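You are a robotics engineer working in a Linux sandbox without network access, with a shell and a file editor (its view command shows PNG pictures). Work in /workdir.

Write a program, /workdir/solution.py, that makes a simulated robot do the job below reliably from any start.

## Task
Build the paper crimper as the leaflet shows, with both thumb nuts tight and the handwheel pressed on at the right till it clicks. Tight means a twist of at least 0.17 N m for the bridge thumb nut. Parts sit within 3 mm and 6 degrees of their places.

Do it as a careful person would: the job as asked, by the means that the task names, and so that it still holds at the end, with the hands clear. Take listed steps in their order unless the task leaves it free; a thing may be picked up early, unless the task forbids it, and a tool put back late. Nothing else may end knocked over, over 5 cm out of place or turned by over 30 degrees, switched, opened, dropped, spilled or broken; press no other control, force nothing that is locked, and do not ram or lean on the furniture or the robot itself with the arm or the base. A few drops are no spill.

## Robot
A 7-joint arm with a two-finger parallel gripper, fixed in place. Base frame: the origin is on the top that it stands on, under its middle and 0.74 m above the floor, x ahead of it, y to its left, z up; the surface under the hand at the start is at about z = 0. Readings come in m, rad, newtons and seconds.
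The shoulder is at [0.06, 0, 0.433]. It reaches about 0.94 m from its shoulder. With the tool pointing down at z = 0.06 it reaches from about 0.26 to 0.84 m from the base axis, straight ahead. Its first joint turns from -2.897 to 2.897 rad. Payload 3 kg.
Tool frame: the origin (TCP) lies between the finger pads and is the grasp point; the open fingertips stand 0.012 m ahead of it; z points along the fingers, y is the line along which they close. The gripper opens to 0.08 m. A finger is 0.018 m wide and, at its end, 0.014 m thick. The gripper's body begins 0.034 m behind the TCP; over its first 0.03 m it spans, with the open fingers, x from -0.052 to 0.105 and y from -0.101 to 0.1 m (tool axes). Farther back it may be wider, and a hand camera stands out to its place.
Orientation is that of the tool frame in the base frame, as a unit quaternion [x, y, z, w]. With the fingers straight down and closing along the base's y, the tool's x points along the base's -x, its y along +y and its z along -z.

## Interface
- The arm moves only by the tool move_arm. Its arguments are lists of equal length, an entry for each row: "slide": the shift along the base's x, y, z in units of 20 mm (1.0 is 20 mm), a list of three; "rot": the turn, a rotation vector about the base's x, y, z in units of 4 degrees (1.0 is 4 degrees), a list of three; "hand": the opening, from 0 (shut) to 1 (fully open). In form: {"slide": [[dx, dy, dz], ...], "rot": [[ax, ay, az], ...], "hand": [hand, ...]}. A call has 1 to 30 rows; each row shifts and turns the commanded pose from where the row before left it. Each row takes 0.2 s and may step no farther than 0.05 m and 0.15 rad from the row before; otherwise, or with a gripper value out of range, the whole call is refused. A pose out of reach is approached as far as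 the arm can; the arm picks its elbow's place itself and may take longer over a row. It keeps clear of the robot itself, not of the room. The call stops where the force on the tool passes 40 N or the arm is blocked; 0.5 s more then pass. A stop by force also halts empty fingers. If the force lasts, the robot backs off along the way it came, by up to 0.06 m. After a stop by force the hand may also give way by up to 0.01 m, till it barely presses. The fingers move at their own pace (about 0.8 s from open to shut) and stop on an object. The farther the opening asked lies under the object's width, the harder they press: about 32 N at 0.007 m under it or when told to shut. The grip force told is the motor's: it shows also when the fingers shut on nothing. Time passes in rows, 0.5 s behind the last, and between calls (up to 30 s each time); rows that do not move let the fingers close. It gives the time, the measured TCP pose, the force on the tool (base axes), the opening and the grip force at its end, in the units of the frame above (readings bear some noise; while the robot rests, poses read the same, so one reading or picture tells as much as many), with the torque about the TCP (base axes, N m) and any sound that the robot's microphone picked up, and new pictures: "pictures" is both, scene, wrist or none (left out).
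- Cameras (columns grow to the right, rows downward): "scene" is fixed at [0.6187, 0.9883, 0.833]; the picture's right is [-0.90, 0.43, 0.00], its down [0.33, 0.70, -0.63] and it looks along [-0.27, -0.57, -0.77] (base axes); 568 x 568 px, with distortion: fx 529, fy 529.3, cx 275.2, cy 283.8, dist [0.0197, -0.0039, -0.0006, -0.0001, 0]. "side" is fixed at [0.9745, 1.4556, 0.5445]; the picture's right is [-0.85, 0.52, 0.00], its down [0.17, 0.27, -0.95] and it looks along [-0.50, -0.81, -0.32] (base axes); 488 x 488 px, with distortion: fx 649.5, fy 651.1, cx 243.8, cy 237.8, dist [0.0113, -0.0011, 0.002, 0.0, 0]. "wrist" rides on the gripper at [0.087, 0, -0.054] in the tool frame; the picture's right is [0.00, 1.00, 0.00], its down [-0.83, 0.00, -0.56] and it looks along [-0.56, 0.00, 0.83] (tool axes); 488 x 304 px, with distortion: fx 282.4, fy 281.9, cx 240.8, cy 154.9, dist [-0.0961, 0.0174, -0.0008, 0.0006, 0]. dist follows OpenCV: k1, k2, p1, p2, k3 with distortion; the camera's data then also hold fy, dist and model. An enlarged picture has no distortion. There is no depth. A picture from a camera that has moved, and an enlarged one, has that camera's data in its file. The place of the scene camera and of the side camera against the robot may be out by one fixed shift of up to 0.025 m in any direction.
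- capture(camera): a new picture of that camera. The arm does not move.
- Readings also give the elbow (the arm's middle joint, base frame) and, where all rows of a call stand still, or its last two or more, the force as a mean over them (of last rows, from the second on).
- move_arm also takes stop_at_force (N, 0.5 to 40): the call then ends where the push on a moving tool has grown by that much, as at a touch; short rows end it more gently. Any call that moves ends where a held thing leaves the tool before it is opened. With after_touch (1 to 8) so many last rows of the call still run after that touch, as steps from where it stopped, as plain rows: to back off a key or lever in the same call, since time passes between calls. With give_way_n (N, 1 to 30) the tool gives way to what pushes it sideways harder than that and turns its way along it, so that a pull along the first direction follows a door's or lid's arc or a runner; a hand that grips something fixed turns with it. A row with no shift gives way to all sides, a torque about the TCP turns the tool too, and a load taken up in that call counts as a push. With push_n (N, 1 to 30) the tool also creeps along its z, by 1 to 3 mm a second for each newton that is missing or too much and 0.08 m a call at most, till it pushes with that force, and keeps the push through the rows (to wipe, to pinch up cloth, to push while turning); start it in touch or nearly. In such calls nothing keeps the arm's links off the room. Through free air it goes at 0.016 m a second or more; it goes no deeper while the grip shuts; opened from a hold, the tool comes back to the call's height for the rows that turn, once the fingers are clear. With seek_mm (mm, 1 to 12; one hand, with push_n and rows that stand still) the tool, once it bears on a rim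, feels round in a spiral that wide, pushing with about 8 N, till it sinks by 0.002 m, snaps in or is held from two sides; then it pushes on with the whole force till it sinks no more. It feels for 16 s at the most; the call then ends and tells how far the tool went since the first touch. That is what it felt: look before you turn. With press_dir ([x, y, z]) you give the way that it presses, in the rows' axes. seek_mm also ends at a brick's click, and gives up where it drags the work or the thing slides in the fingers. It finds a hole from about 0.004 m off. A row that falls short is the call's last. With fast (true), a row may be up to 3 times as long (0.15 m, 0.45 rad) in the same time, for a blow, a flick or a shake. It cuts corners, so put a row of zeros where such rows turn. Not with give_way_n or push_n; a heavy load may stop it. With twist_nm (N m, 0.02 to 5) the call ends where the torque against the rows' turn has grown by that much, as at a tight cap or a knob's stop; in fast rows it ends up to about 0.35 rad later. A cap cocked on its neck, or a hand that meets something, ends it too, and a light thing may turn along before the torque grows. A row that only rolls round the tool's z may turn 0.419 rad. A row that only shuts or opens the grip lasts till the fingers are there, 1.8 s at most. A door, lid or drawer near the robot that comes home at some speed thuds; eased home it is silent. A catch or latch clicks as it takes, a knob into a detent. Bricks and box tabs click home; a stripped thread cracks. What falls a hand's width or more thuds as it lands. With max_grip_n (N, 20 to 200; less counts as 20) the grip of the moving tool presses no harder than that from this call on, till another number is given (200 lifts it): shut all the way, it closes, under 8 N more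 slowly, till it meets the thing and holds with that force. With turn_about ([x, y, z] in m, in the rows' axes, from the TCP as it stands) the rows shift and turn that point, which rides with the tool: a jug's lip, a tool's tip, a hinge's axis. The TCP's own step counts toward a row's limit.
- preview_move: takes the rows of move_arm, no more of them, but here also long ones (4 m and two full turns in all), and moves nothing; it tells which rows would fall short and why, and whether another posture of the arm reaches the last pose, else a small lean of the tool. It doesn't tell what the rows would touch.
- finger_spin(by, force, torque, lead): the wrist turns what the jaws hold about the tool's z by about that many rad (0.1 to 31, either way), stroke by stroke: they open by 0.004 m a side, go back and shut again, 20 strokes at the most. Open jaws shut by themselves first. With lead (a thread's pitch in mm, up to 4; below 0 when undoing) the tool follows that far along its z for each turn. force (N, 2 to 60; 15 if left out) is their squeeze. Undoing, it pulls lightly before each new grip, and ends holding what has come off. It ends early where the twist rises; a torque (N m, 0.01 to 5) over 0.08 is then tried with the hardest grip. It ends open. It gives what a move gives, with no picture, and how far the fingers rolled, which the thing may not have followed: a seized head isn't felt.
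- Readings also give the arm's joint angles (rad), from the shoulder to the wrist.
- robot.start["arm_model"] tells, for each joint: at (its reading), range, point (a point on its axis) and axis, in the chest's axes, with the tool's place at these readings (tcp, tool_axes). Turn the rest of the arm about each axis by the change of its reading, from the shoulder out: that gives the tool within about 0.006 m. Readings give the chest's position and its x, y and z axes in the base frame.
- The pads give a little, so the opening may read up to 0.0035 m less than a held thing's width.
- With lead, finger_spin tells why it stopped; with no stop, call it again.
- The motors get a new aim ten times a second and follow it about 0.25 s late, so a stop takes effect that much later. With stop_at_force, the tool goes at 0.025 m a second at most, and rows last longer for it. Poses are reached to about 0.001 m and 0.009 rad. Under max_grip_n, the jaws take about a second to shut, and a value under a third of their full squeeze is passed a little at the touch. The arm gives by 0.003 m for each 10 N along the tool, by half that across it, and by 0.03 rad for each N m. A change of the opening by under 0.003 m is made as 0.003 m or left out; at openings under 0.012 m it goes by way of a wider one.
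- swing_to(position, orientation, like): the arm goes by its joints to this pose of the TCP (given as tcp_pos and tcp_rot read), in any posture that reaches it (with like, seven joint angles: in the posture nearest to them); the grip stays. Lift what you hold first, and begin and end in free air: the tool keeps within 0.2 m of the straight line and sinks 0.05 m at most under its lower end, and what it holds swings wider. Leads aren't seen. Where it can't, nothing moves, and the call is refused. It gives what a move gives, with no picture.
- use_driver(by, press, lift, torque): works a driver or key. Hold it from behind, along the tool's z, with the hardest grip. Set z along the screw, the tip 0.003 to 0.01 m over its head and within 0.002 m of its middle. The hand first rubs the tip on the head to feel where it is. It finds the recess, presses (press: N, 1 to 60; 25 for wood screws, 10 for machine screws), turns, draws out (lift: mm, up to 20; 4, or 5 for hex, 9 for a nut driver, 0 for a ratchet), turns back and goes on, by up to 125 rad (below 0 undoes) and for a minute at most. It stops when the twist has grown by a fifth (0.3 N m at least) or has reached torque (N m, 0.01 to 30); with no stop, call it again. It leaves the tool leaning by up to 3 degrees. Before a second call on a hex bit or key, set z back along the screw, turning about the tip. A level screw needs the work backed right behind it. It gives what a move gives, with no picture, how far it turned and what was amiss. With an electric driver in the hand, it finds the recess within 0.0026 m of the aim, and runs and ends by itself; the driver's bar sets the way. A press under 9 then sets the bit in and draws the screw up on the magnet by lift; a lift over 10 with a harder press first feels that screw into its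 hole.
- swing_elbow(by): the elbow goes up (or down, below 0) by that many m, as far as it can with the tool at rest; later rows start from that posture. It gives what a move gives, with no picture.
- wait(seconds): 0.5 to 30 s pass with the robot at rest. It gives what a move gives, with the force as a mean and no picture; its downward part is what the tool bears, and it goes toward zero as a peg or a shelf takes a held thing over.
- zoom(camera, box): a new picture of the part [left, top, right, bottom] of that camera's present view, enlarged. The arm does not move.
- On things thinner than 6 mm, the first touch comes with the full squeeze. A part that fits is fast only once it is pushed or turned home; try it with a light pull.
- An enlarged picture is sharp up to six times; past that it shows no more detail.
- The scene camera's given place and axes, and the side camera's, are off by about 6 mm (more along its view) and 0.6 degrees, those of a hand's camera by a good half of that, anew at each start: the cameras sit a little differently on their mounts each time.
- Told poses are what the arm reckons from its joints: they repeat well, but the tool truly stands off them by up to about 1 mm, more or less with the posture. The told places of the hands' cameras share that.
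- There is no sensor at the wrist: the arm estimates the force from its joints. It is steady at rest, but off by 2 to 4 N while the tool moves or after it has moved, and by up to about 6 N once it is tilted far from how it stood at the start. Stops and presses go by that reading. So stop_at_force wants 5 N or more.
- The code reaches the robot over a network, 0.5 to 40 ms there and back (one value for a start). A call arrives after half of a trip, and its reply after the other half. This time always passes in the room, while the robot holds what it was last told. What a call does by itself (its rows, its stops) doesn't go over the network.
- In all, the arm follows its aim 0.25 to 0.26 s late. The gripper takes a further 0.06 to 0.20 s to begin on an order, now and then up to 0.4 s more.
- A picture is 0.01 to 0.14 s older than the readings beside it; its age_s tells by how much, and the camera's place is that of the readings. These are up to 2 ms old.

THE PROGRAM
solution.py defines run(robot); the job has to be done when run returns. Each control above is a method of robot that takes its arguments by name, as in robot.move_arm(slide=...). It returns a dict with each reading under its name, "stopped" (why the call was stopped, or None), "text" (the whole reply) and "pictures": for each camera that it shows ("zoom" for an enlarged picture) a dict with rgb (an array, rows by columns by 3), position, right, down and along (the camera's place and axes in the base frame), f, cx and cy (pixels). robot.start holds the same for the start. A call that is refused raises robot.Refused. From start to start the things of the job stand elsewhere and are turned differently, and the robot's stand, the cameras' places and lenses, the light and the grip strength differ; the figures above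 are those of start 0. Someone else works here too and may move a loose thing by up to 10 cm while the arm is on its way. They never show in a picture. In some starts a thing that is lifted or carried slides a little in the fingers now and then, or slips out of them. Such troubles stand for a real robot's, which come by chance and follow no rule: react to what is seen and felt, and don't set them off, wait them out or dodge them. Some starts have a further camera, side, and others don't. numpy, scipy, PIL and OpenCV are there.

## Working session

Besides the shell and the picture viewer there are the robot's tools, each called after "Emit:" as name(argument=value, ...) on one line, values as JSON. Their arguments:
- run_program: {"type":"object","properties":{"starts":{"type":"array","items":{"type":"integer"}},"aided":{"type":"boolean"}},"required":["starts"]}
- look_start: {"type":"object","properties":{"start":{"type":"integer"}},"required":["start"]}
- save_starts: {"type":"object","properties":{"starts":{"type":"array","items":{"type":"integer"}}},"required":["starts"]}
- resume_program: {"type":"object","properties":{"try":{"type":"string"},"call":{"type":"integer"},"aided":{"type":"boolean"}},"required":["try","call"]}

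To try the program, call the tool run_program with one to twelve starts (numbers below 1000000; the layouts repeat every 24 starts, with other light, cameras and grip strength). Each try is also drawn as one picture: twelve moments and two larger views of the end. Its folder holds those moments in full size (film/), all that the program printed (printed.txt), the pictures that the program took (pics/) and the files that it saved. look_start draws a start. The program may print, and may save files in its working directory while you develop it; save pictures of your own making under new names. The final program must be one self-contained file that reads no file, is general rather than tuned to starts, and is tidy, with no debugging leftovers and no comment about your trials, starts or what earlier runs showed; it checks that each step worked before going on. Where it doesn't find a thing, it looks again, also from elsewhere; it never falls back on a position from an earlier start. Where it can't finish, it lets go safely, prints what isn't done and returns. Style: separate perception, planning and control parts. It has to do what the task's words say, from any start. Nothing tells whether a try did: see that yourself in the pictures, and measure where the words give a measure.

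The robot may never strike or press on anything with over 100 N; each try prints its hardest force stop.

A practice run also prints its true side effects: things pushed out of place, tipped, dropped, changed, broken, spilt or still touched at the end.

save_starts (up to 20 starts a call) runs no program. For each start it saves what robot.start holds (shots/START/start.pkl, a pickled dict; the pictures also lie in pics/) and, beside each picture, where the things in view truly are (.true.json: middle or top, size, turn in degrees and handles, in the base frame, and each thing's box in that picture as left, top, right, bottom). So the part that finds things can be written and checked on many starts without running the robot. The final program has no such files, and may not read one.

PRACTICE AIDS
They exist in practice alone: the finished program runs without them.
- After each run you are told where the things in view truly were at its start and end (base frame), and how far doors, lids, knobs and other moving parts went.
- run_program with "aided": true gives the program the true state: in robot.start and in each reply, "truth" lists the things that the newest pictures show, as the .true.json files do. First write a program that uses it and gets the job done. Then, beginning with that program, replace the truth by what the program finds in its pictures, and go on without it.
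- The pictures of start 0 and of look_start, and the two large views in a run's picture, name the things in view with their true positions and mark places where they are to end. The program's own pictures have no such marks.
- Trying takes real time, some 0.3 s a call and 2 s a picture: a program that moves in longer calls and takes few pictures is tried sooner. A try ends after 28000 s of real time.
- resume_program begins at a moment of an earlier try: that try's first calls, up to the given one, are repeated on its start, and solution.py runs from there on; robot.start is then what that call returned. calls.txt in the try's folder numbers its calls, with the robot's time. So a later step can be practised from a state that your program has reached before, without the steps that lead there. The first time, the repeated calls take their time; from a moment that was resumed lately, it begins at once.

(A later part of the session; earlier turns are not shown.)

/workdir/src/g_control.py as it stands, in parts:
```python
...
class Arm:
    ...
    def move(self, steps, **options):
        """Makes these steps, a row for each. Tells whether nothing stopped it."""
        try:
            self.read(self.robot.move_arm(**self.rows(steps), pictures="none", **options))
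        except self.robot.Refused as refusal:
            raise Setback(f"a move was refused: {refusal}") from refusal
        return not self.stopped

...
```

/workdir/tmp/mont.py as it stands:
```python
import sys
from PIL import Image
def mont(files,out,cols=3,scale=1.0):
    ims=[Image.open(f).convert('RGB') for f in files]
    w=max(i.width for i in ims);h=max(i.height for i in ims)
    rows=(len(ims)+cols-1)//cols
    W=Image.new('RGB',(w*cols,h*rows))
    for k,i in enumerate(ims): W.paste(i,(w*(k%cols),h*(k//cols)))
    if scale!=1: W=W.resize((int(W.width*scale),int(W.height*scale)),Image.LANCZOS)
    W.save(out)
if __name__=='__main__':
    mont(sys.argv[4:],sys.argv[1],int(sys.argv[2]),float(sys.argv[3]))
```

```bash
cd /workdir; P=runs/064_start37/pics; python tmp/mont.py tmp/a.png 4 0.7 $P/{313,323,324,327,328,333,349,353,365,369,423,427}_zoom.png; cat src/h_scout.py
```

```text
# ================================================================================================
# Looking: perception that moves the arm
# ================================================================================================

class Scout:
    """Brings the cameras to bear, and keeps what is known of the bench up to date."""

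    def __init__(self, robot, pilot):
        self.pilot, self.arm = pilot, pilot.arm
        self.world, self.planner = pilot.world, pilot.planner
        self.eyes = Eyes(robot, self.arm.tool)

    def blockers(self, apart_from=None):
        tool, held = self.arm.tool, self.pilot.held
        blockers = self.world.blockers(apart_from)
        blockers += [(FINGER_BODY, tool @ finger) for finger in finger_poses(self.arm.opening)]
        if held not in (None, apart_from):
            blockers.append((held.kind.shape, tool @ held.pose))
        return blockers

    def close_up(self, points, margin):
        return self.eyes.close_up(self.arm.tool, points, margin)

    def park(self):
        """Takes the arm out of the scene camera's way, and clear of the work."""
        eye = self.eyes.lenses["scene"]["position"]
        self.pilot.travel(*self.planner.parking(self.arm.joints, np.array(eye)))

    def viewpoints(self, thing, distance):
        return self.planner.viewpoints(self.arm.joints, self.pilot.boxes(), self.eyes.mount,
                                       thing, distance)

    def circle(self, thing, distance, count):
        """Shows a thing to the wrist camera from up to count sides, with a pause at each."""
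        visited = []
        for tool in self.viewpoints(thing, distance)[:50]:
            fresh = len(visited) < count and all(apart(tool, other)[1] > 50 for other in visited)
            if fresh and self.pilot.try_travel(tool):
                visited.append(tool)
                yield tool

    # -- The cameras and the frame -----------------------------------------------------------------

    def prepare(self):
        """Finds the bench, the frame and the parts, and learns how the cameras really sit."""
        world = self.world
        if world.mat is not None:
            self.park()
        first = self.eyes.whole("scene")
        world.read_bench(first)
        self.spot_frame(first, 0.03)
        first_seen, spots = world.frame.pose, spots_around(world.frame.middle, 0.13, FRAME)
        if not any(world.read_frame(self.eyes.whole("wrist"), spots, 3 * MM)
                   for _ in self.circle(world.frame, 0.32, 3)):
            raise Setback("the frame isn't found")
        self.calibrate_wrist()
        self.park()
        whole, sharp = self.calibrate_scene(first_seen)
        world.read_bench(whole)
        if world.leaflet is not None:
            self.measure_leaflet()
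        world.read_all_parts(sharp)
        world.read_bare_places(sharp)

    def spot_frame(self, view, doubt):
        spots = spots_on(self.world.mat, 0.12, search_step(FRAME))
        if not self.world.read_frame(view, spots, doubt):
            raise Setback("the frame isn't seen")

    def confirm_frame(self):
        """Asks the scene camera whether the frame has been moved, and if so where to."""
        known = self.world.frame
        self.park()
        self.spot_frame(self.eyes.whole("scene"), 3 * MM)
        distance, angle = apart(known.pose, self.world.frame.pose)
        if distance < 6 * MM and angle < 4:
            self.world.frame = known

    def measure_frame(self):
        """Looks where the frame stands exactly, and tells whether that could be made out."""
        frame = self.world.frame
        view = self.close_up(frame.corners, 0)
        prior = stiffness((3, 3, 0.4), (0.15, 0.15, 1.5))
        found = refit_frame(view, frame.kind, frame.pose, prior, self.blockers(frame),
                            3 * MM + frame.doubt)
        seen = found.support > 0.45 and found.seen > 0.15
        if seen:
            frame.pose, frame.doubt = found.pose, 0.0
        return seen

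    def measure_leaflet(self):
        """Looks where the leaflet stands exactly, so that the arm may work close to it."""
        leaflet = self.world.leaflet
        facing = (leaflet.pose @ LEAFLET_FACE)[:3, 2]
        tools = [tool for tool in self.viewpoints(leaflet, 0.38)
                 if (tool @ self.eyes.mount)[:3, 2] @ facing < -0.7]
        for _ in itertools.islice(filter(self.pilot.try_travel, tools[:12]), 3):
            found = refit_leaflet(self.eyes.whole("wrist"), leaflet.pose)
            if found is not None:
                leaflet.pose, leaflet.doubt = found, 4 * MM
                return

    def calibrate_wrist(self):
        """Learns how the wrist camera really sits, from looks at the frame from several sides."""
        frame = self.world.frame
        choices = self.viewpoints(frame, 0.23)[:45]
        chosen = choices[:1]
        while 0 < len(chosen) < 6:
            angles = [min(apart(tool, other)[1] for other in chosen) for tool in choices]
            chosen.append(choices[np.argmax(angles)])
        rolls = self.planner.kinematics.solve(np.array(chosen))[0][:, 6]
        order = np.argsort(rolls * np.sign(rolls.mean() - self.arm.joints[6]))
        shots = [(self.close_up(frame.corners, 0.01), self.blockers(frame))
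                 for index in order if self.pilot.try_travel(chosen[index])]
        correction, frame.pose = calibrate_on_frame(shots, frame.pose)
        self.eyes.corrections["wrist"] = self.eyes.corrections["wrist"] @ correction
        frame.doubt = 0.0

    def scene_views(self):
        """The scene camera's picture, as it comes and sharpened over the mat."""
        whole = self.eyes.whole("scene")
        spots = np.insert(spots_on(self.world.mat, 0.06, 0.02), 2, 0.02, axis=1)
        return whole, self.eyes.mosaic("scene", whole, spots)

    def calibrate_scene(self, first_seen):
        """Learns how the scene camera really sits, from the frame and the mat. Gives its views."""
        whole, sharp = self.scene_views()
        free = stiffness((50, 50, 50), (2, 2, 2))
        frame, mat = catch_frame(sharp, first_seen, []), find_mat(whole)
        if frame.quality < 0.4 or mat is None:
            raise Setback("the frame isn't where it was")
        sightings = [(sharp, 0, frame), (whole, 1, fit([whole], MAT, mat, free, slack=0.02))]
        things = [(self.world.frame.pose, stiffness((0.5, 0.5, 0.5), (0.1, 0.1, 0.3))),
                  (mat, stiffness((100, 100, 0.3), (0.05, 0.05, 5)))]
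        correction, _ = calibrate(sightings, things, stiffness((20, 20, 20), (0.7, 0.7, 0.7)),
                                  (1e-4, 1e-4))
        self.eyes.corrections["scene"] = self.eyes.corrections["scene"] @ correction
        sharp.camera = whole.camera = whole.camera @ correction
        return whole, sharp

    # -- The parts -------------------------------------------------------------------------------

    def survey(self):
        self.park()
        sharp = self.scene_views()[1]
        self.world.read_all_parts(sharp)
        self.world.read_bare_places(sharp)

    def look_further(self, kind):
        """Looks for parts of a kind in ever more thorough ways, with a pause after each."""
        world, lost_at = self.world, self.world.stray
        if lost_at is None:
            yield
            lost_at = world.frame.middle if world.stray is None else world.stray
        self.survey()
        yield
        world.ruled_out.clear()
        places = carry(world.mat, grid(spread(0.44, 0.22), spread(0.18, 0.18), [0]))
        places = [world.frame.pose[:3, 3], *places]
        for place in sorted(places, key=lambda place: np.linalg.norm((place - lost_at)[:2])):
            on_frame = np.linalg.norm((place - world.frame.middle)[:2]) < 0.03
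            target = world.frame if on_frame else Thing(kind, pose(place + 0.02 * UP))
            for _ in self.circle(target, 0.3, 3 if on_frame else 1):
                view = self.eyes.whole("wrist")
                world.read_parts(view, kind, spots_around(place, 0.2, kind))
                if on_frame:
                    world.read_parts(view, kind, spots_around(place, 0.1, kind),
                                     MAT_TOP + FRAME_FLOOR)
                yield
        world.strikes.clear()
        yield

    def locate(self, kind):
        """Finds a part of this kind. Gives it, and a close view of it."""
        for _ in self.look_further(kind):
            for thing in self.world.leads(kind):
                view = self.inspect(thing)
                if view is not None:
                    return thing, view
        raise Setback(f"no {kind.name} is found")

    def inspect(self, thing):
        """Looks closely at a loose part. Gives the view, or None if the part isn't there."""
        kind, floors = thing.kind, self.world.floors(thing)
        for _ in self.circle(thing, max(0.17, 2.8 * kind.shape.radius), 2):
            view, blockers = self.close_up(thing.corners, 0.03), self.blockers(thing)
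            found = identify(view, kind, thing.pose, floors, blockers)
            if found.convincing:
                thing.pose, thing.doubt = found.pose, 0.0
                return view
        self.world.rule_out(thing)
        return None

    def review(self, thing, view):
        """Looks at an inspected part once more from where the hand is, and refines its pose."""
        kind, floors, blockers = thing.kind, self.world.floors(thing), self.blockers(thing)
        views = [view, self.close_up(thing.corners, 0.012)]
        found = refit_loose(views, kind, thing.pose, floors, blockers)
        found = best_of(kind, [found, *reversals(views, kind, found, floors, blockers)])
        if judge(views[1:], kind, found.pose, blockers).quality < 0.35:
            self.world.strikes.append(thing)
            raise Setback(f"the {kind.name} isn't where it was")
        thing.pose = found.pose

    def measure_held(self):
        """Looks how the part sits in the jaws. Tells whether what shows of it could be made out."""
        held, tool = self.pilot.held, self.arm.tool
        view, blockers = self.close_up(carry(tool, held.corners), 8 * MM), self.blockers(held)
        if judge([view], held.kind, tool @ held.pose, blockers).seen < 0.35:
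            return True
        found = refit_held(view, held.kind, tool, held.pose, blockers)
        if found.quality > 0.35:
            held.pose = inverse(tool) @ found.pose
        return found.quality > 0.35

    def seat_gap(self, step):
        """Looks how far a step's part is from its seat: inf unless it is as good as set in.

        A part that sticks farther out counts as a loose one from then on."""
        world, kind, stuck = self.world, step.kind, []
        allowed = {NUT: 2.5 + step.short, WHEEL: 0}.get(kind, 2.5) * MM
        part = Thing(kind, world.frame.pose @ step.seat)
        for _ in itertools.chain([None], self.circle(part, 0.17, 3)):
            view = self.close_up(part.corners, 0.015)
            found = refit_seated(view, step, world.frame.pose, self.blockers())
            if found.quality > SURE and found.seen > 0.25:
                distance, angle = kind.mismatch(found.pose, world.frame.pose @ step.seat)
                if distance < allowed and angle < 5:
                    return distance
                stuck.append(Thing(kind, found.pose, 2.0))
            self.measure_frame()
        world.loose += [thing for thing in stuck[-1:] if not any(map(thing.overlaps, world.loose))]
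        return np.inf
```

View /workdir/tmp/a.png

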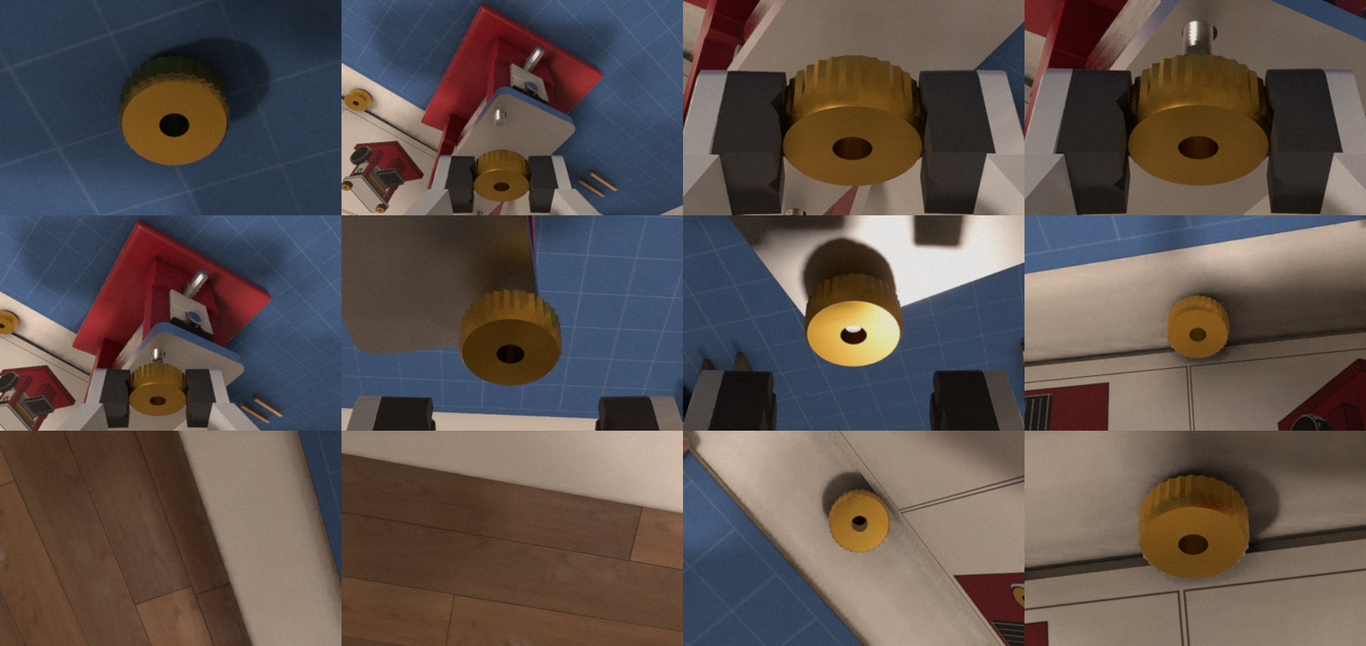

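```bash
cd /workdir; P=runs/064_start37/pics; python tmp/mont.py tmp/a.png 4 0.7 $P/{256,267,268,270,271,277,278,282,283,285,286,288}_zoom.png; awk '$2>360 && $2<445' runs/064_start37/calls.txt | tr '\n' ';' | sed 's/ s / /g; s/move_arm/mv/g'; echo; cat $P/270_zoom.json; cat src/g_control.py
```

```text
212 361.3 zoom;213 362.8 mv;214 365.9 mv;215 367.1 mv;216 368.4 mv;217 368.5 zoom;218 371.5 mv;219 373.6 swing_to;220 374.9 mv;221 374.9 zoom;222 377.6 mv;223 383.7 swing_to;224 384.7 mv;225 384.7 preview_move;226 384.7 zoom;227 386.8 mv;228 388.4 mv;229 390.5 mv;230 391.4 mv;231 392.6 mv;232 394.1 mv;233 395.6 mv;234 401.2 swing_to;235 402.2 mv;236 402.2 zoom;237 402.9 zoom;238 406.2 mv;239 406.2 zoom;240 408.0 zoom;241 409.6 mv;242 411.3 mv;243 417.3 mv;244 418.6 mv;245 419.8 mv;246 419.8 zoom;247 420.2 zoom;248 421.8 mv;249 424.0 swing_to;250 424.1 zoom;251 424.5 zoom;252 426.8 swing_to;253 426.9 zoom;254 427.4 zoom;255 430.6 swing_to;256 430.6 zoom;257 431.1 zoom;258 434.0 swing_to;259 434.1 capture;260 434.1 zoom;261 434.2 zoom;262 434.2 zoom;263 434.3 zoom;264 434.3 zoom;265 434.4 zoom;266 443.8 swing_to;267 443.8 zoom;
{"position": [0.5417, -0.3017, 0.1952], "right": [-0.7553, -0.6555, 0.0006], "down": [-0.5437, 0.6271, 0.5578], "along": [-0.3659, 0.421, -0.83], "f": 837.1, "cx": 246.7, "cy": -149.4, "age_s": 0.031}# ================================================================================================
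# Control: the arm
# ================================================================================================

class Arm:
    """Moves the arm and keeps its latest readings."""

    def __init__(self, robot):
        self.robot = robot
        self.asked = FULL_OPENING
        self.heard = ""           # the sounds since they were last forgotten
        self.read(robot.start)

    def read(self, reply):
        self.tool = pose(reply["tcp_pos"], Rotation.from_quat(reply["tcp_rot"]).as_rotvec())
        self.joints = np.array(reply["joint angles"])
        self.opening, self.squeeze = reply["gripper_width"], reply["grasp_force"]
        self.force = np.array(reply["ft_force"])
        self.stopped = reply["stopped"]
        self.heard += str(reply.get("heard") or "")

    def rows(self, steps):
        return {"slide": (steps[:, :3] / 0.02).tolist(),
                "rot": (steps[:, 3:] / np.radians(4)).tolist(),
                "hand": [self.asked / FULL_OPENING] * len(steps)}

    def steps_through(self, poses):
        poses = np.array([self.tool, *poses])
        return difference(poses[:-1], poses[1:])

    def move(self, steps, **options):
        """Makes these steps, a row for each. Tells whether nothing stopped it."""
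        try:
            self.read(self.robot.move_arm(**self.rows(steps), pictures="none", **options))
        except self.robot.Refused as refusal:
            raise Setback(f"a move was refused: {refusal}") from refusal
        return not self.stopped

    def can_reach(self, *poses):
        preview = self.robot.preview_move(**self.rows(self.steps_through(poses)))
        return "fall short" not in preview["text"]

    def swing(self, tool, joints):
        """Goes by the joints to this pose and posture. Tells whether the robot agreed to."""
        orientation = Rotation.from_matrix(tool[:3, :3]).as_quat()
        try:
            self.read(self.robot.swing_to(position=tool[:3, 3].tolist(), like=joints.tolist(),
                                          orientation=orientation.tolist()))
        except self.robot.Refused:
            return False
        return True

    def follow(self, poses, **options):
        """Goes through these poses, a row for each. Tells whether nothing stopped it."""
        while poses:
            count = int(np.ceil(len(poses) / np.ceil(len(poses) / 27)))
            rows = (between(self.tool, poses[0], 0.049, 0.149) + poses[1:count])[:30]
            if not self.move(self.steps_through(rows), **options):
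                return False
            poses = poses[count:]
        return True

    def glide(self, *stations, step=0.012, **options):
        """Goes straight through these poses."""
        legs = zip((self.tool, *stations), stations)
        return self.follow([tool for leg in legs for tool in between(*leg, step, 0.06)], **options)

    def settle(self, goal):
        """Takes out what is left between the tool and a pose that it has come to."""
        distance, angle = apart(self.tool, goal)
        there = distance < 0.25 * MM and angle < 0.3
        return there or self.follow(between(self.tool, goal, 0.01, 0.05) + [goal])

    def spin(self, angle, twist):
        """Screws in what stands between the jaws. Tells whether it met this twist on the way."""
        lead = THREAD_PITCH / MM
        self.read(self.robot.finger_spin(by=angle, force=60, torque=twist, lead=lead))
        return "torque asked for" in str(self.stopped)

    def push(self, shift, **options):
        """Shifts the aim in small steps, whether or not the tool can follow."""
        count = int(np.linalg.norm(shift) / (1.5 * MM)) + 1
        return self.move(np.tile([*shift / count, 0, 0, 0], (count, 1)), **options)

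    def seek(self, direction):
        """Feels round for an opening with what the tool holds, and lets it sink in gently."""
        self.move(np.zeros((3, 6)), push_n=10, seek_mm=4, press_dir=direction.tolist())

    def grip(self, opening):
        self.asked = min(opening, FULL_OPENING)
        for _ in range(3):
            before = self.opening
            self.move(np.zeros((2, 6)))
            there = abs(self.opening - self.asked) < 1.5 * MM or not opening and self.squeeze > 20
            if there or abs(self.opening - before) < 0.5 * MM:
                break


class Pilot:
    """Takes the hand, and what it holds, along the planner's routes."""

    def __init__(self, arm, world, planner):
        self.arm, self.world, self.planner = arm, world, planner
        self.held = None          # the thing in the jaws, with its pose in the tool frame
        self.width = None         # how wide that thing is between the jaws

    def boxes(self):
        hand = hand_boxes(max(self.arm.opening, self.arm.asked))
        return hand if self.held is None else hand + self.held.kind.boxes.placed(self.held.pose)

    def check(self, arrived=True):
        """After a move: is the held part still there, and was the way free?"""
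        if self.held is not None and ("left the tool" in str(self.arm.stopped)
                                      or self.arm.opening < self.width - 6 * MM):
            name, self.held = self.held.kind.name, None
            self.world.stray = self.arm.tool[:3, 3]
            self.arm.grip(self.width + PLAY)
            raise Setback(f"the {name} has left the jaws")
        if not arrived:
            self.world.stray = self.arm.tool[:3, 3]
            height = max(self.planner.least_height, self.arm.tool[2, 3])
            self.planner.least_height = min(height + 0.06, 0.35)
            raise Setback("the arm has met something")

    def try_travel(self, goal):
        """Goes to this pose if there is a clear way, and tells whether there was."""
        route = self.planner.route(self.arm.joints, goal, self.boxes())
        if route is None:
            return False
        self.check(self.arm.glide(*route.rise, step=0.045))
        for tool, joints in route.swings:
            before = self.arm.tool, self.arm.joints
            if not self.arm.swing(tool, joints):
                return False
            self.check()
            if self.arm.stopped:
                self.arm.swing(*before)
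                self.check(arrived=False)
        if route.fall and not self.planner.has_room(self.arm.joints, route.fall):
            return False
        self.check(self.arm.glide(*route.fall, *route.fall[-1:], step=0.045))
        return apart(self.arm.tool, goal)[0] < 5 * MM

    def can_go_on(self, *poses):
        """Whether the arm can go through these poses, from the posture that it has come to."""
        return self.planner.has_room(self.arm.joints, poses) and self.arm.can_reach(*poses)

    def travel(self, *goals):
        """Goes to the first of these poses that it can get to."""
        for _ in range(2):
            if any(map(self.try_travel, goals[:10])):
                return
            self.rise()
        self.planner.failures += goals[:1]
        raise Setback("there is no clear way")

    def rise(self):
        """Takes the hand a little way up, out of a tight place."""
        self.arm.glide(shifted(self.arm.tool, UP * 0.03), stop_at_force=15)

    def retreat(self):
        """Draws the empty hand back along its fingers."""
        self.check(self.arm.glide(self.arm.tool @ pose((0, 0, -0.04))))
```

View /workdir/tmp/a.png

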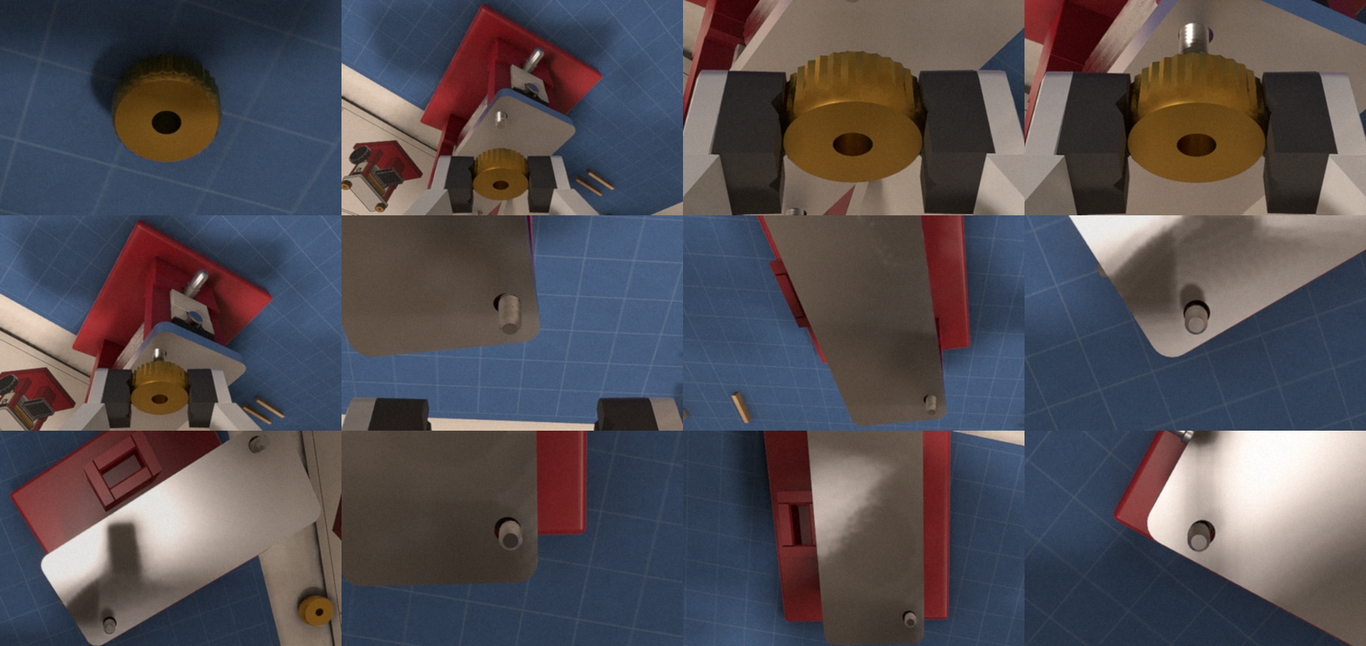

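```bash
cd /workdir; cat src/f_planning.py
```

```text
# ================================================================================================
# Planning: reach, clearance, grips and routes
# ================================================================================================

STAND_OFF = 0.06          # from here the hand takes its last look at a part, and closes in
LIFT = 0.025
RAKE_STROKE = 0.04
INNER_REACH = 0.33        # nearer than this to the first joint's axis, the elbow may fold shut
ARM_ROOMS = (7 * MM, 2 * MM, -3 * MM)     # for the arm's links, beyond the doubt in things' places
FIRST_TURN = 3.8          # rad by which a nut is turned onto its stud before it is let go


class Kinematics:
    """The arm's joints, from the model that the robot tells."""
    GIRTHS = np.array([0.07] * 8 + [0.051] * 2)     # the arm's radius round its skeleton's points
    EASY = (0, 0.5, 0, 1.9, 0, 0.8, 0)              # a posture with the tool pointing down

    def __init__(self, start):
        model, chest = start["arm_model"], pose(start["chest position"])
        self.readings = np.array(model["at"])
        self.points = carry(chest, np.array(model["point"]))
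        self.axes = unit(np.array(model["axis"]))
        self.tool = chest @ from_axes(model["tcp"], *model["tool_axes"])
        self.low, self.high = (np.array(model["range"]) + (0.07, -0.07)).T
        self.low[3] = 0.51                        # the elbow stays bent,
        self.low[2], self.high[2] = -0.8, 0.8     # and nearly over the line from shoulder to hand

    def forward(self, joints):
        """For each row of joint angles: the tool's pose, and the places and axes of the joints."""
        link = np.tile(np.eye(4), (len(joints), 1, 1))
        points, axes = [], []
        for angles, point, axis in zip((joints - self.readings).T, self.points, self.axes):
            points.append(link[:, :3, :3] @ point + link[:, :3, 3])
            axes.append(link[:, :3, :3] @ axis)
            turns = Rotation.from_rotvec(np.outer(angles, axis)).as_matrix()
            link[:, :3, :3] = link[:, :3, :3] @ turns
            link[:, :3, 3] = points[-1] - link[:, :3, :3] @ point
        return link @ self.tool, np.stack(points, 1), np.stack(axes, 1)

    def skeleton(self, joints):
        """For each posture, points that run along the inside of the elbow and the forearm."""
        _, points, axes = self.forward(joints)
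        elbow, wrist = points[:, 3], points[:, 5]
        behind = [start + axis * ((elbow - start) * axis).sum(1, keepdims=True)
                  for start, axis in ((points[:, 1], axes[:, 2]), (wrist, axes[:, 4]))]
        beside = [elbow + side * 0.05 * axes[:, 3] for side in SIDES]
        forearm = np.linspace(behind[1], wrist, 5)
        bulge = forearm[3:] + 0.08 * axes[:, 5]
        return np.stack([behind[0], *beside, *forearm, *bulge], axis=1)

    def outward(self, places):
        """The level vector from the first joint's axis to each place."""
        return (places - self.points[0]) * (1, 1, 0)

    def solve(self, tools, seeds=None, rounds=32):
        """Joint angles for the tool poses, and how much each strains the arm: inf out of reach."""
        joints = np.zeros((len(tools), 7)) + (self.EASY if seeds is None else seeds)
        if seeds is None:
            joints[:, 0] = np.radians(heading(self.outward(tools[:, :3, 3]).T))
            roll = joints[:, 0] - np.radians(heading(tools[:, :3, 1].T) - 90)
            lowest = (self.low[6] + self.high[6]) / 2 - np.pi
            joints[:, 6] = (roll - lowest) % (2 * np.pi) + lowest
        joints = np.clip(joints, self.low, self.high)
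        scale = np.repeat([1, 0.3], 3)
        for remaining in range(rounds, 0, -1):
            reached, points, axes = self.forward(joints)
            errors = difference(reached, tools) * scale
            levers = reached[:, None, :3, 3] - points
            rates = np.concatenate([np.cross(axes, levers), axes], 2) * scale
            relief = -0.2 * joints * (0, 0, 1, 0, 1, 0, 0) * (remaining > 10)
            steps = damped_steps(rates, errors, relief)
            free = ~((joints <= self.low) & (steps < 0) | (joints >= self.high) & (steps > 0))
            steps = damped_steps(rates * free[..., None], errors, relief * free)
            steps /= np.maximum(np.abs(steps).max(1, keepdims=True) / 0.4, 1)
            joints = np.clip(joints + steps, self.low, self.high)
        slack = np.minimum(joints - self.low, self.high - joints)
        strain = 1.5 * (ramp(slack, 0.4, 0) ** 2).sum(1) + 0.5 * (joints[:, [2, 4]] ** 2).sum(1)
        return joints, np.where(np.linalg.norm(errors, axis=1) < 0.5 * MM, strain, np.inf)


def cheapest(costs, count=None):
    """The numbers of the options that can be had, the cheapest first."""
    return np.argsort(costs)[:np.isfinite(costs).sum()][:count]


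def likenesses(tools, others):
    """For each tool pose, how many of the others are much like it."""
    differences = tools[..., None, :, :] - np.reshape(others, (-1, 4, 4))
    return (np.abs(differences * (1, 1, 1, 15)) < 0.45).all((-2, -1)).sum(-1)


def damped_steps(rates, errors, relief):
    """The joint steps nearest to relief that undo the errors."""
    errors = errors - np.einsum("nji,nj->ni", rates, relief)
    normal = np.swapaxes(rates, 1, 2) @ rates + 1e-4 * np.eye(6)
    return (rates @ np.linalg.solve(normal, errors[..., None]))[..., 0] + relief


@dataclass
class Grips:
    """Ways to hold a thing: tool poses in its own frame. A family shares one orientation."""
    tools: np.ndarray
    widths: np.ndarray        # of the thing
    openings: np.ndarray      # of the jaws, before they shut and after they let go
    costs: np.ndarray
    families: np.ndarray

    def __getitem__(self, chosen):
        return Grips(*[values[chosen] for values in vars(self).values()])

    def __len__(self):
        return len(self.costs)

    def at(self, placings):
        """The tool poses: a row for each pose of the thing, a column for each grip."""
        return np.array(placings)[:, None] @ self.tools

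    @staticmethod
    def only(in_hand, width):
        values = inverse(in_hand), width, width + PLAY, 0, 0
        return Grips(*[np.array([value]) for value in values])

    def best_of_families(self, costs, cell=np.inf):
        """The cheapest grip of each family, or of each family in each cell of the thing."""
        order = cheapest(costs)
        groups = np.column_stack([self.families, np.rint(self.tools[:, :3, 3] / cell) + 0.0])
        return order[np.sort(np.unique(groups[order], axis=0, return_index=True)[1])]


def gripped_face(kind, axis):
    """Points, a millimetre apart, where a pad may touch a kind, and the way round a curved face."""
    closing, steps = np.eye(3)[axis], spread(0.05, MM)
    face = grid(steps, steps) @ [np.cross(closing, UP), UP]
    girth = np.zeros(3) if kind.spindle is None else np.cross(kind.spindle, closing)
    face = np.array(kind.waist) * MM + face[np.abs(face @ girth) < 1e-6]
    under_skin = face + closing * (kind.widths[axis] / 2 - 0.6) * MM
    return face[kind.shape.within(under_skin).any(1)], girth


@cache
def grips_of(kind):
    """All grips that put enough of the pads on a kind's faces."""
    offsets = grid(spread(20 * MM, 5 * MM), [0], np.arange(0, -28 * MM, -MM))
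    shifts = np.array([pose(offset) for offset in offsets])
    off_centre = 1.5 * np.abs(offsets[:, 0]) / min(kind.shape.radius, 0.04) - 15 * offsets[:, 2]
    tools, widths, shares = [], [], []
    for axis, width in kind.widths.items():
        face, girth = gripped_face(kind, axis)
        closings, contacts = np.outer(SIDES, np.eye(3)[axis]), []
        for closing, pitch in itertools.product(closings, range(0, 360, 10)):
            base = from_axes(np.array(kind.waist) * MM, np.cross(UP, closing), closing, -UP)
            base = base @ turned(AXIS_Y, pitch)
            rims = carry(inverse(base), face + 4 * MM * np.outer(SIDES, girth)[:, None])
            x, _, z = np.moveaxis(rims - offsets[:, None, None], 3, 0)
            on_pad = (np.abs(x) < PAD_HALF) & (z > -8 * MM) & (z < FINGERTIP - MM / 2)
            contacts.extend(on_pad.all(1).sum(1))
            tools.extend(base @ shifts)
        widths += [width * MM] * len(contacts)
        shares.extend(np.divide(contacts, max(contacts)))
    shares, families = np.array(shares), np.arange(len(tools)) // len(offsets)
    costs = 1.5 * (1 - shares) + 3 * (shares <= 0.25) + np.resize(off_centre, len(tools))
    grips = Grips(np.array(tools), np.array(widths), np.add(widths, PLAY), costs, families)
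    grips = grips[shares > 0.14]
    return grips[PALM_BOXES.gap(grips.tools, kind.boxes, 3 * MM) > 2 * MM]


def spins(kind, placing, span):
    """The poses of a round thing that differ by a turn about its axis alone."""
    if kind.spindle is None:
        return [placing]
    return [placing @ turned(kind.spindle, angle) for angle in range(0, span, 15)]


class Style(NamedTuple):
    """A way to put a part down."""
    tipping: bool             # whether it may be let go other than upright
    drop: float               # from how high it may be let go


STYLES = [Style(False, 0), Style(True, 0), Style(True, 0.025)]


@cache
def landings(kind, tipping):
    """Poses in which a kind may be let go on the mat, each with the pose in which it settles.

    Without tipping it is let go upright; with it, also in other rests and tilted out of them."""
    rests = [twin for up in kind.rests[:None if tipping else 1]
             for twin in kind.alike(lying(kind, up, 0, MAT_TOP))]
    if tipping and kind.spindle is not None:
        rests += [rest @ turned(kind.spindle, 180) for rest in rests]
    pairs = [(rest, rest) for rest in rests]
    centre = kind.shape.filling.mean(0)
    tilts = np.outer(SIDES, (10, 20, 35, 48, 62, 78)).ravel()
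    for rest, axis, degrees in itertools.product(rests * tipping, kind.widths, tilts):
        turn = rest[:3, axis] * np.radians(degrees)
        shares = np.linspace(0, 1 + 6 / abs(degrees), 9)
        ups = [about_middle(kind, rest, share * turn)[2, :3] for share in shares]
        falls_back = (np.diff([kind.depth(up) + centre @ up for up in ups]) > 0).all()
        if abs(turn[2]) < 0.01 and falls_back:
            release = about_middle(kind, rest, turn)
            release[2, 3] = MAT_TOP + kind.depth(release[2, :3])
            pairs.append((release, rest))
    return pairs


@dataclass
class Pick:
    """A way for the hand to come to a thing, and to leave with it."""
    tool: np.ndarray
    opening: float            # of the jaws as they come
    width: float              # of the thing between them once they are shut
    in_hand: np.ndarray       # the thing in the tool frame
    leaving: list             # shifts from the tool's pose
    cost: float

    @property
    def stand_off(self):
        return self.tool @ pose((0, 0, -STAND_OFF))

    @property
    def way_out(self):
        return [shifted(self.tool, shift) for shift in self.leaving]


@dataclass
class Route:
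    rise: list                # tool poses, straight up
    swings: list              # tool poses and their postures, to go to by the joints
    fall: list                # tool poses, straight down


class Planner:
    def __init__(self, start, world):
        self.kinematics, self.world = Kinematics(start), world
        self.least_height = 0.1       # for crossing the bench; raised once the arm meets something
        self.arm_room = ARM_ROOMS[0]  # less only where the present step's seat calls for it
        self.failures = []            # tool poses at which a pick failed, or that had no way there
        self.bad_grips = []           # grips with which the present part didn't get into its seat

    # -- Routes ----------------------------------------------------------------------------------

    def clearance(self, tools, boxes, obstacles, enough):
        """The gap between what the arm carries and the obstacles or the mat, for each pose."""
        return np.minimum(boxes.gap(tools, obstacles, enough), boxes.lowest(tools) - MAT_TOP)

    def elbow_room(self, postures, obstacles):
        """For each posture, how far the arm's links are from the obstacles and the mat."""
        points = self.kinematics.skeleton(postures)
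        distances = np.minimum(obstacles.distances(points).min(2), points[..., 2] - MAT_TOP)
        return (distances - self.kinematics.GIRTHS).min(1)

    def has_room(self, joints, tools):
        """Whether the arm's links stay clear when the tool goes on from this posture."""
        postures = self.kinematics.solve(np.array(tools), joints, 10)[0]
        return self.elbow_room(postures, self.world.obstacles()).min() > self.arm_room

    def ladder(self, tool, joints):
        """Poses and postures that rise from these, away from the near or far end of the reach."""
        rises = np.arange(15) * 0.03
        outward = self.kinematics.outward(tool[:3, 3])
        radius = np.linalg.norm(outward)
        to_ease = np.clip(radius, INNER_REACH, 0.68) - radius
        for slope in (0.8, 1.2, 1.7, 2.5):
            shifts = np.clip(to_ease, -slope / 2 * rises, slope * rises)
            rungs = np.array([shifted(tool, rise * UP + shift * unit(outward))
                              for rise, shift in zip(rises, shifts)])
            postures, strain = self.kinematics.solve(rungs, joints, 10)
            count = 1 + np.isfinite(strain[1:]).cumprod().sum()
            if count > 2:
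                break
        return rungs[:count], postures[:count]

    def swings(self, start, end):
        """Postures that divide a straight line of the joints so that no part of it bulges much."""
        for count in range(1, 6):
            postures = np.linspace(start, end, 8 * count + 1)
            places = self.kinematics.forward(postures)[0][:, :3, 3]
            pieces = [places[first:first + 9] for first in range(0, 8 * count, 8)]
            if all(np.linalg.norm(piece - np.linspace(piece[0], piece[-1], 9), axis=1).max() < 0.12
                   and piece[:, 2].min() > piece[[0, -1], 2].min() - 0.03 for piece in pieces):
                break
        return postures[8::8]

    def route(self, joints, goal, boxes):
        """The lowest clear way from this posture to a tool pose, or None."""
        goal_joints, strain = self.kinematics.solve(goal[None])
        obstacles = self.world.obstacles()
        if not np.isfinite(strain[0]) or self.elbow_room(goal_joints, obstacles) < self.arm_room:
            return None
        start = self.kinematics.forward(joints[None])[0][0]
        ladders = self.ladder(start, joints), self.ladder(goal, goal_joints[0])
        at_ends = self.clearance(np.array([start, goal]), boxes, obstacles, 0.03) - 2 * MM
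        elbow_room = self.elbow_room(np.array([joints, goal_joints[0]]), obstacles).min() - 5 * MM
        lowest = max(min(start[2, 3], goal[2, 3]) - 0.01, self.least_height)
        for room, height in itertools.product((0.025, 0.005), np.arange(lowest, 0.5, 0.03)):
< truncated lines 297-357 >
...      rows, columns = np.nonzero(np.isfinite(costs) & (grips.openings == opening))
            held = tools[rows, columns]
            above = np.minimum(hand.lowest(held), hand.gap(held, mat, 4 * MM))
            gaps = np.full(len(held), -1.0)
            gaps[above > 1.5 * MM] = hand.gap(held[above > 1.5 * MM], obstacles, roomy)
            costs[rows, columns] += np.where(gaps < least, np.inf, ramp(gaps, roomy, least)
                                             + 0.3 * ramp(above, 3.5 * MM, 1.5 * MM))
        rows, columns = np.nonzero(np.isfinite(costs))
        if len(rows):
            _, leaders, members = np.unique(grips.families[columns] * len(tools) + rows,
                                            return_index=True, return_inverse=True)
            seeds = self.kinematics.solve(tools[rows, columns][leaders])[0]
            room = self.elbow_room(seeds, obstacles)
            cramped = np.where(room < self.arm_room, np.inf, 3 * ramp(room, 0.035, self.arm_room))
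            strain = self.kinematics.solve(tools[rows, columns], seeds[members], 7)[1]
            costs[rows, columns] += strain + cramped[members]
        return costs

    def passable(self, stations, boxes, obstacles, least):
        """Whether the tool can go straight from each of these poses to the next."""
        tools = np.array([stations[0]] + [tool for start, end in zip(stations, stations[1:])
                                          for tool in between(start, end, 0.01)])
        first, strain = self.kinematics.solve(tools[:1])
        if not np.isfinite(strain[0]) or boxes.gap(tools, obstacles, 0.01).min() < least:
            return False
        postures, strain = self.kinematics.solve(tools, first[0])
        room = self.elbow_room(postures, obstacles).min()
        return np.isfinite(strain).all() and room > self.arm_room

    def workable(self, thing, pick):
        """Whether the hand can close in for a pick, and leave with the thing."""
        others, load = self.world.obstacles(thing), thing.kind.boxes.placed(pick.in_hand)
        way = np.array([pick.tool, *between(pick.way_out[0], pick.way_out[-1], 0.01)])
        gaps = load.gap(way, others, 0.01)
        return gaps.min() > min(gaps[0], 0) - MM and self.passable(
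            [pick.stand_off, pick.tool, *pick.way_out], hand_boxes(pick.opening), others, 0)

    def picks(self, thing, grips, onward, skew=None):
        """Picks of a thing, the best first; onward gives what each grip costs after the pick.

        With a skew (degrees), the jaws come wider and askew, and line the thing up as they shut."""
        kind, rough = thing.kind, skew is not None
        placings = spins(kind, straightened(kind, thing.pose, 30 if rough else 2.5), 180)
        tools = grips.at(placings)
        if rough:
            tools[..., :3, :3] = turned(UP, skew)[:3, :3] @ tools[..., :3, :3]
            play = (6 + 0.9 * abs(skew)) * MM
            widest = min(2 * kind.shape.radius + PLAY, FULL_OPENING)
            grips = replace(grips, openings=np.minimum(grips.openings + play, widest),
                            costs=grips.costs + play / 0.03)
        obstacles = self.world.obstacles(None if rough else thing)
        costs = self.handling(tools, grips, obstacles, 1.5 * MM, 8 * MM) + grips.costs
        usable = np.isfinite(costs).any(0)
        if not usable.any():
            return
        grips, tools, costs = grips[usable], tools[:, usable], costs[:, usable]
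        costs = costs + onward(grips)
        costs[likenesses(tools, self.failures) > 0] = np.inf
        options = [(costs[row, column], row, column) for row in range(len(placings))
                   for column in grips.best_of_families(costs[row])]
        for cost, row, column in sorted(options)[:25]:
            tool, grip = tools[row, column], grips[column]
            backward = UP * 5 * MM - np.outer((0, STAND_OFF), tool[:3, 2])
            choices = [Pick(tool, grip.openings, grip.widths, inverse(grip.tools), leaving, cost)
                       for leaving in ([UP * LIFT], backward)]
            yield from itertools.islice((pick for pick in choices if self.workable(thing, pick)), 1)

    def seat_costs(self, step, grips, least):
        """The ways in which a part can sit in its seat, and what each grip costs for each."""
        kind = step.kind
        seats = [spun for seat in kind.alike(step.seat) for spun in spins(kind, seat, 360)]
        placings = [self.world.frame.pose @ step.stations(seat)[-1] for seat in seats]
        costs = self.handling(grips.at(placings), grips, self.world.obstacles(), least, 4 * MM)
        costs[:, np.abs(grips.tools[:, next(iter(kind.widths)), 1]) < 0.7] = np.inf
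        if kind is NUT:           # it is turned about the tool's own axis
            nuts = inverse(grips.tools)
            costs[:, (np.abs(nuts[:, 2, 2]) < 0.996) | (np.abs(nuts[:, 0, 3]) > 4 * MM)] = np.inf
        if kind is WHEEL:         # with the camera over the bridge, the shaft is hidden from it
            costs += 1.5 * (grips.tools[:, 0, 0] < 0)
        return seats, costs

    def seating(self, step, in_hand, width, joints=None, least=-0.4 * MM):
        """The best way for a held part to sit in its seat, or None if the grip allows none."""
        seats, costs = self.seat_costs(step, Grips.only(in_hand, width), least)
        frame, costs = self.world.frame.pose, costs[:, 0]
        if joints is not None:
            tools = frame @ np.array(seats) @ inverse(in_hand)
            postures = self.kinematics.solve(tools)[0]
            costs += 9 * likenesses(pose(frame[:3, :3] @ step.way[0] * MM) @ tools, self.failures)
            wound_up = (self.kinematics.low[6] + self.kinematics.high[6] - FIRST_TURN) / 2
            costs += (3 * np.abs(postures[:, 6] - wound_up) if step.kind is NUT
                      else 0.3 * np.abs(postures - joints).max(1))
        for index in cheapest(costs, 4):
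            way = [frame @ station @ inverse(in_hand) for station in step.stations(seats[index])]
            if self.passable(way, hand_boxes(width), self.world.obstacles(), least):
                return seats[index]
        return None

    def fits(self, step, in_hand, width):
        """Whether a part that is held so goes into its seat, with a little room to spare."""
        return self.seating(step, in_hand, width, least=0.5 * MM) is not None

    def suited(self, step):
        """The step, with a lower way for a nut near the base: an upright tool can't rise there."""
        seat = self.world.frame.pose @ step.seat
        near = np.linalg.norm(self.kinematics.outward(seat[:3, 3])) < INNER_REACH
        return replace(step, way=from_above(17, 13)) if near and step.kind is NUT else step

    def can_seat(self, step):
        """Whether any grip does for a step's seat. Leaves the arm as much room as that allows."""
        grips = grips_of(step.kind)
        grips = grips[grips.best_of_families(grips.costs, 6 * MM)]
        with self.world.without(self.world.loose):
            for self.arm_room in ARM_ROOMS:
                costs = self.seat_costs(step, grips, 0.6 * MM)[1].min(0) + grips.costs
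                if any(self.fits(step, inverse(grip.tools), grip.widths)
                       for grip in grips[grips.best_of_families(costs)]):
                    return True
        return False

    def direct_picks(self, thing, step):
        """Picks with which the part goes straight into its seat."""
        def onward(grips):
            with self.world.without([thing]):
                costs = self.seat_costs(step, grips, 0.6 * MM)[1].min(0)
            return costs + likenesses(grips.tools, self.bad_grips) ** 2 / 2

        for pick in self.picks(thing, grips_of(thing.kind), onward):
            with self.world.without([thing]):
                fits = self.fits(step, pick.in_hand, pick.width)
            if fits:
                yield pick

    # -- Putting a part down, to grip it anew ------------------------------------------------------

    def crowding(self, thing, places):
        """How hard a part would be to grip at each place: for things near it, and for the reach."""
        tall, size = self.world.obstacles(thing).grown(UP * 0.04), thing.kind.shape.radius
        radii = np.linalg.norm(self.kinematics.outward(places), axis=1)
        return (3 * ramp(tall.distances(places).min(1), size + 0.06, size)
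                + 20 * np.maximum(np.abs(radii - 0.48) - 0.13, 0))

    def resting_places(self, thing):
        """A few bare places on the mat, well within reach."""
        bare, size = self.world.bare, thing.kind.shape.radius
        places = np.column_stack([bare[:, :2], np.full(len(bare), 0.02)])
        costs = (3 * ramp(bare[:, 2], size + 0.025, size - 0.015) + self.crowding(thing, places)
                 + np.linalg.norm(places - thing.middle, axis=1))
        chosen = []
        for place in places[np.argsort(costs)]:
            if len(chosen) < 3 and all(np.linalg.norm(place - other) > 0.08 for other in chosen):
                chosen.append(place)
        return [place * (1, 1, 0) for place in chosen]

    def rest_costs(self, thing, grips, tipping, drop):
        """Landings of a part on the mat (see landings), and what each grip costs for each."""
        kind, pairs, extras = thing.kind, [], []
        places = self.resting_places(thing)[:2 if tipping else 3]
        for rank, place in enumerate(places):
            for yaw, (release, rest) in itertools.product(range(0, 360, 45 if tipping else 30),
                                                          landings(kind, tipping)):
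                pairs.append(pose(place) @ turned(UP, yaw) @ [shifted(release, UP * drop), rest])
                extras.append(0.4 * rank + kind.tilt(rest) / 20 + apart(release, rest)[1] / 20)
        if not pairs:
            raise Setback("no bare place is seen on the mat")
        pairs, obstacles = np.array(pairs), self.world.obstacles(thing)
        gaps = np.minimum(*[kind.boxes.gap(pairs[:, end], obstacles, 0.01) for end in (0, 1)])
        costs = self.handling(grips.at(pairs[:, 0]), grips, obstacles, 4 * MM, 0.02,
                              1.1 if tipping else 0.6)
        return pairs, costs + np.where(gaps < 8 * MM, np.inf, extras)[:, None]

    def restings(self, thing, in_hand, width, style):
        """The best few landings of a held part."""
        pairs, costs = self.rest_costs(thing, Grips.only(in_hand, width), *style)
        return pairs[cheapest(costs[:, 0], 8)]

    def useful_restings(self, thing, in_hand, width, style):
        """Landings after which a held part is more upright or can be gripped for its seat."""
        kind, step = thing.kind, self.suited(self.world.steps_left(thing.kind)[0])
        for release, rest in self.restings(thing, in_hand, width, style):
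            with self.world.without([thing]):
                useful = (kind.tilt(rest) < kind.tilt(thing.pose) - 25
                          or any(self.direct_picks(Thing(kind, rest), step)))
            if useful:
                yield release, rest

    def ways_to_put_down(self, thing, in_hand, width):
        """The useful landings of a held part, and then the others."""
        for choose, style in itertools.product((self.useful_restings, self.restings), STYLES):
            yield from choose(thing, in_hand, width, style)

    def moving_picks(self, thing, style, skew=None):
        """Picks with which the part can be put down elsewhere."""
        def onward(grips):
            costs = np.full(len(grips), np.inf)
            firsts = grips.best_of_families(grips.costs, 0.018 if style.tipping else np.inf)
            costs[firsts] = self.rest_costs(thing, grips[firsts], *style)[1].min(0)
            return costs

        return itertools.islice(self.picks(thing, grips_of(thing.kind), onward, skew), 6)

    def staging_picks(self, thing):
        """Picks with which the part can be put down in a better place, or a better way up."""
        for style in STYLES:
            for pick in self.moving_picks(thing, style):
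                if any(self.useful_restings(thing, pick.in_hand, pick.width, style)):
                    yield pick

    def freeing_picks(self, thing):
        """Picks of any sort that get a part out of a tight place."""
        picks = [pick for skew in (None, *spread(45, 5))
                 for pick in self.moving_picks(thing, STYLES[1], skew)]
        return sorted(picks, key=lambda pick: pick.cost)

    def rakings(self, thing):
        """Ways to push a part into the open with the sides of the shut fingers, the best first."""
        courses = [turned(UP, heading(thing.pose[:3, 0]) + veer) for veer in range(0, 360, 15)]
        places = np.array([thing.middle + 2 * RAKE_STROKE * course[:3, 0] for course in courses]
                          + [thing.middle])
        costs = self.crowding(thing, places) + [40 * max(self.world.off_mat(place) + 0.03, 0)
                                                for place in places]
        gainful, picks = np.flatnonzero(costs < costs[-1]), []
        for number, lean, depth, side in itertools.product(
                gainful, range(0, 66, 5), (12, 6), (np.eye(4), HALF_TURN)):
            facing = pose(thing.middle) @ courses[number] @ turned(AXIS_Y, lean)
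            corners = carry(inverse(facing), thing.corners)
            back, _, height = corners[(corners @ (1, 0, -0.05)).argmin()]
            behind = (back - PAD_HALF - MM, 0, height + FINGERTIP - depth * MM)
            tool = facing @ pose(behind) @ POINTING_DOWN @ side
            picks.append(Pick(tool, 0, 0, inverse(tool) @ thing.pose,
                              [RAKE_STROKE * courses[number][:3, 0]],
                              costs[number] - 100 * back + lean / 15 - depth / 2))
        if not picks:
            return []
        tools = np.array([pick.tool for pick in picks])
        costs = np.array([pick.cost for pick in picks])
        grips = Grips(tools, *np.zeros((3, len(picks))), np.arange(len(picks)))
        costs += self.handling(tools[None], grips, self.world.obstacles(thing), 1.5 * MM, 0.02)[0]
        costs += 2 * likenesses(tools, self.failures)
        return [picks[index] for index in cheapest(costs, 30) if self.workable(thing, picks[index])]

    def useful_picks(self, thing, step):
        yield from itertools.islice(self.direct_picks(thing, step), 8)
        yield from self.staging_picks(thing)

    def last_resorts(self, thing):
        """Ways of any sort to get a part out of a tight place."""
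        return self.rakings(thing) or self.freeing_picks(thing)

    def hindrance(self, thing, plan):
        """The loose neighbour that has to go before plan gives a pick of a thing, or None."""
        near = self.world.neighbours(thing, 0.2)
        for gone in [[other] for other in near] + [near] * (len(near) > 1):
            with self.world.without(gone):
                if any(plan(thing)):
                    return gone[0]
        return None
```

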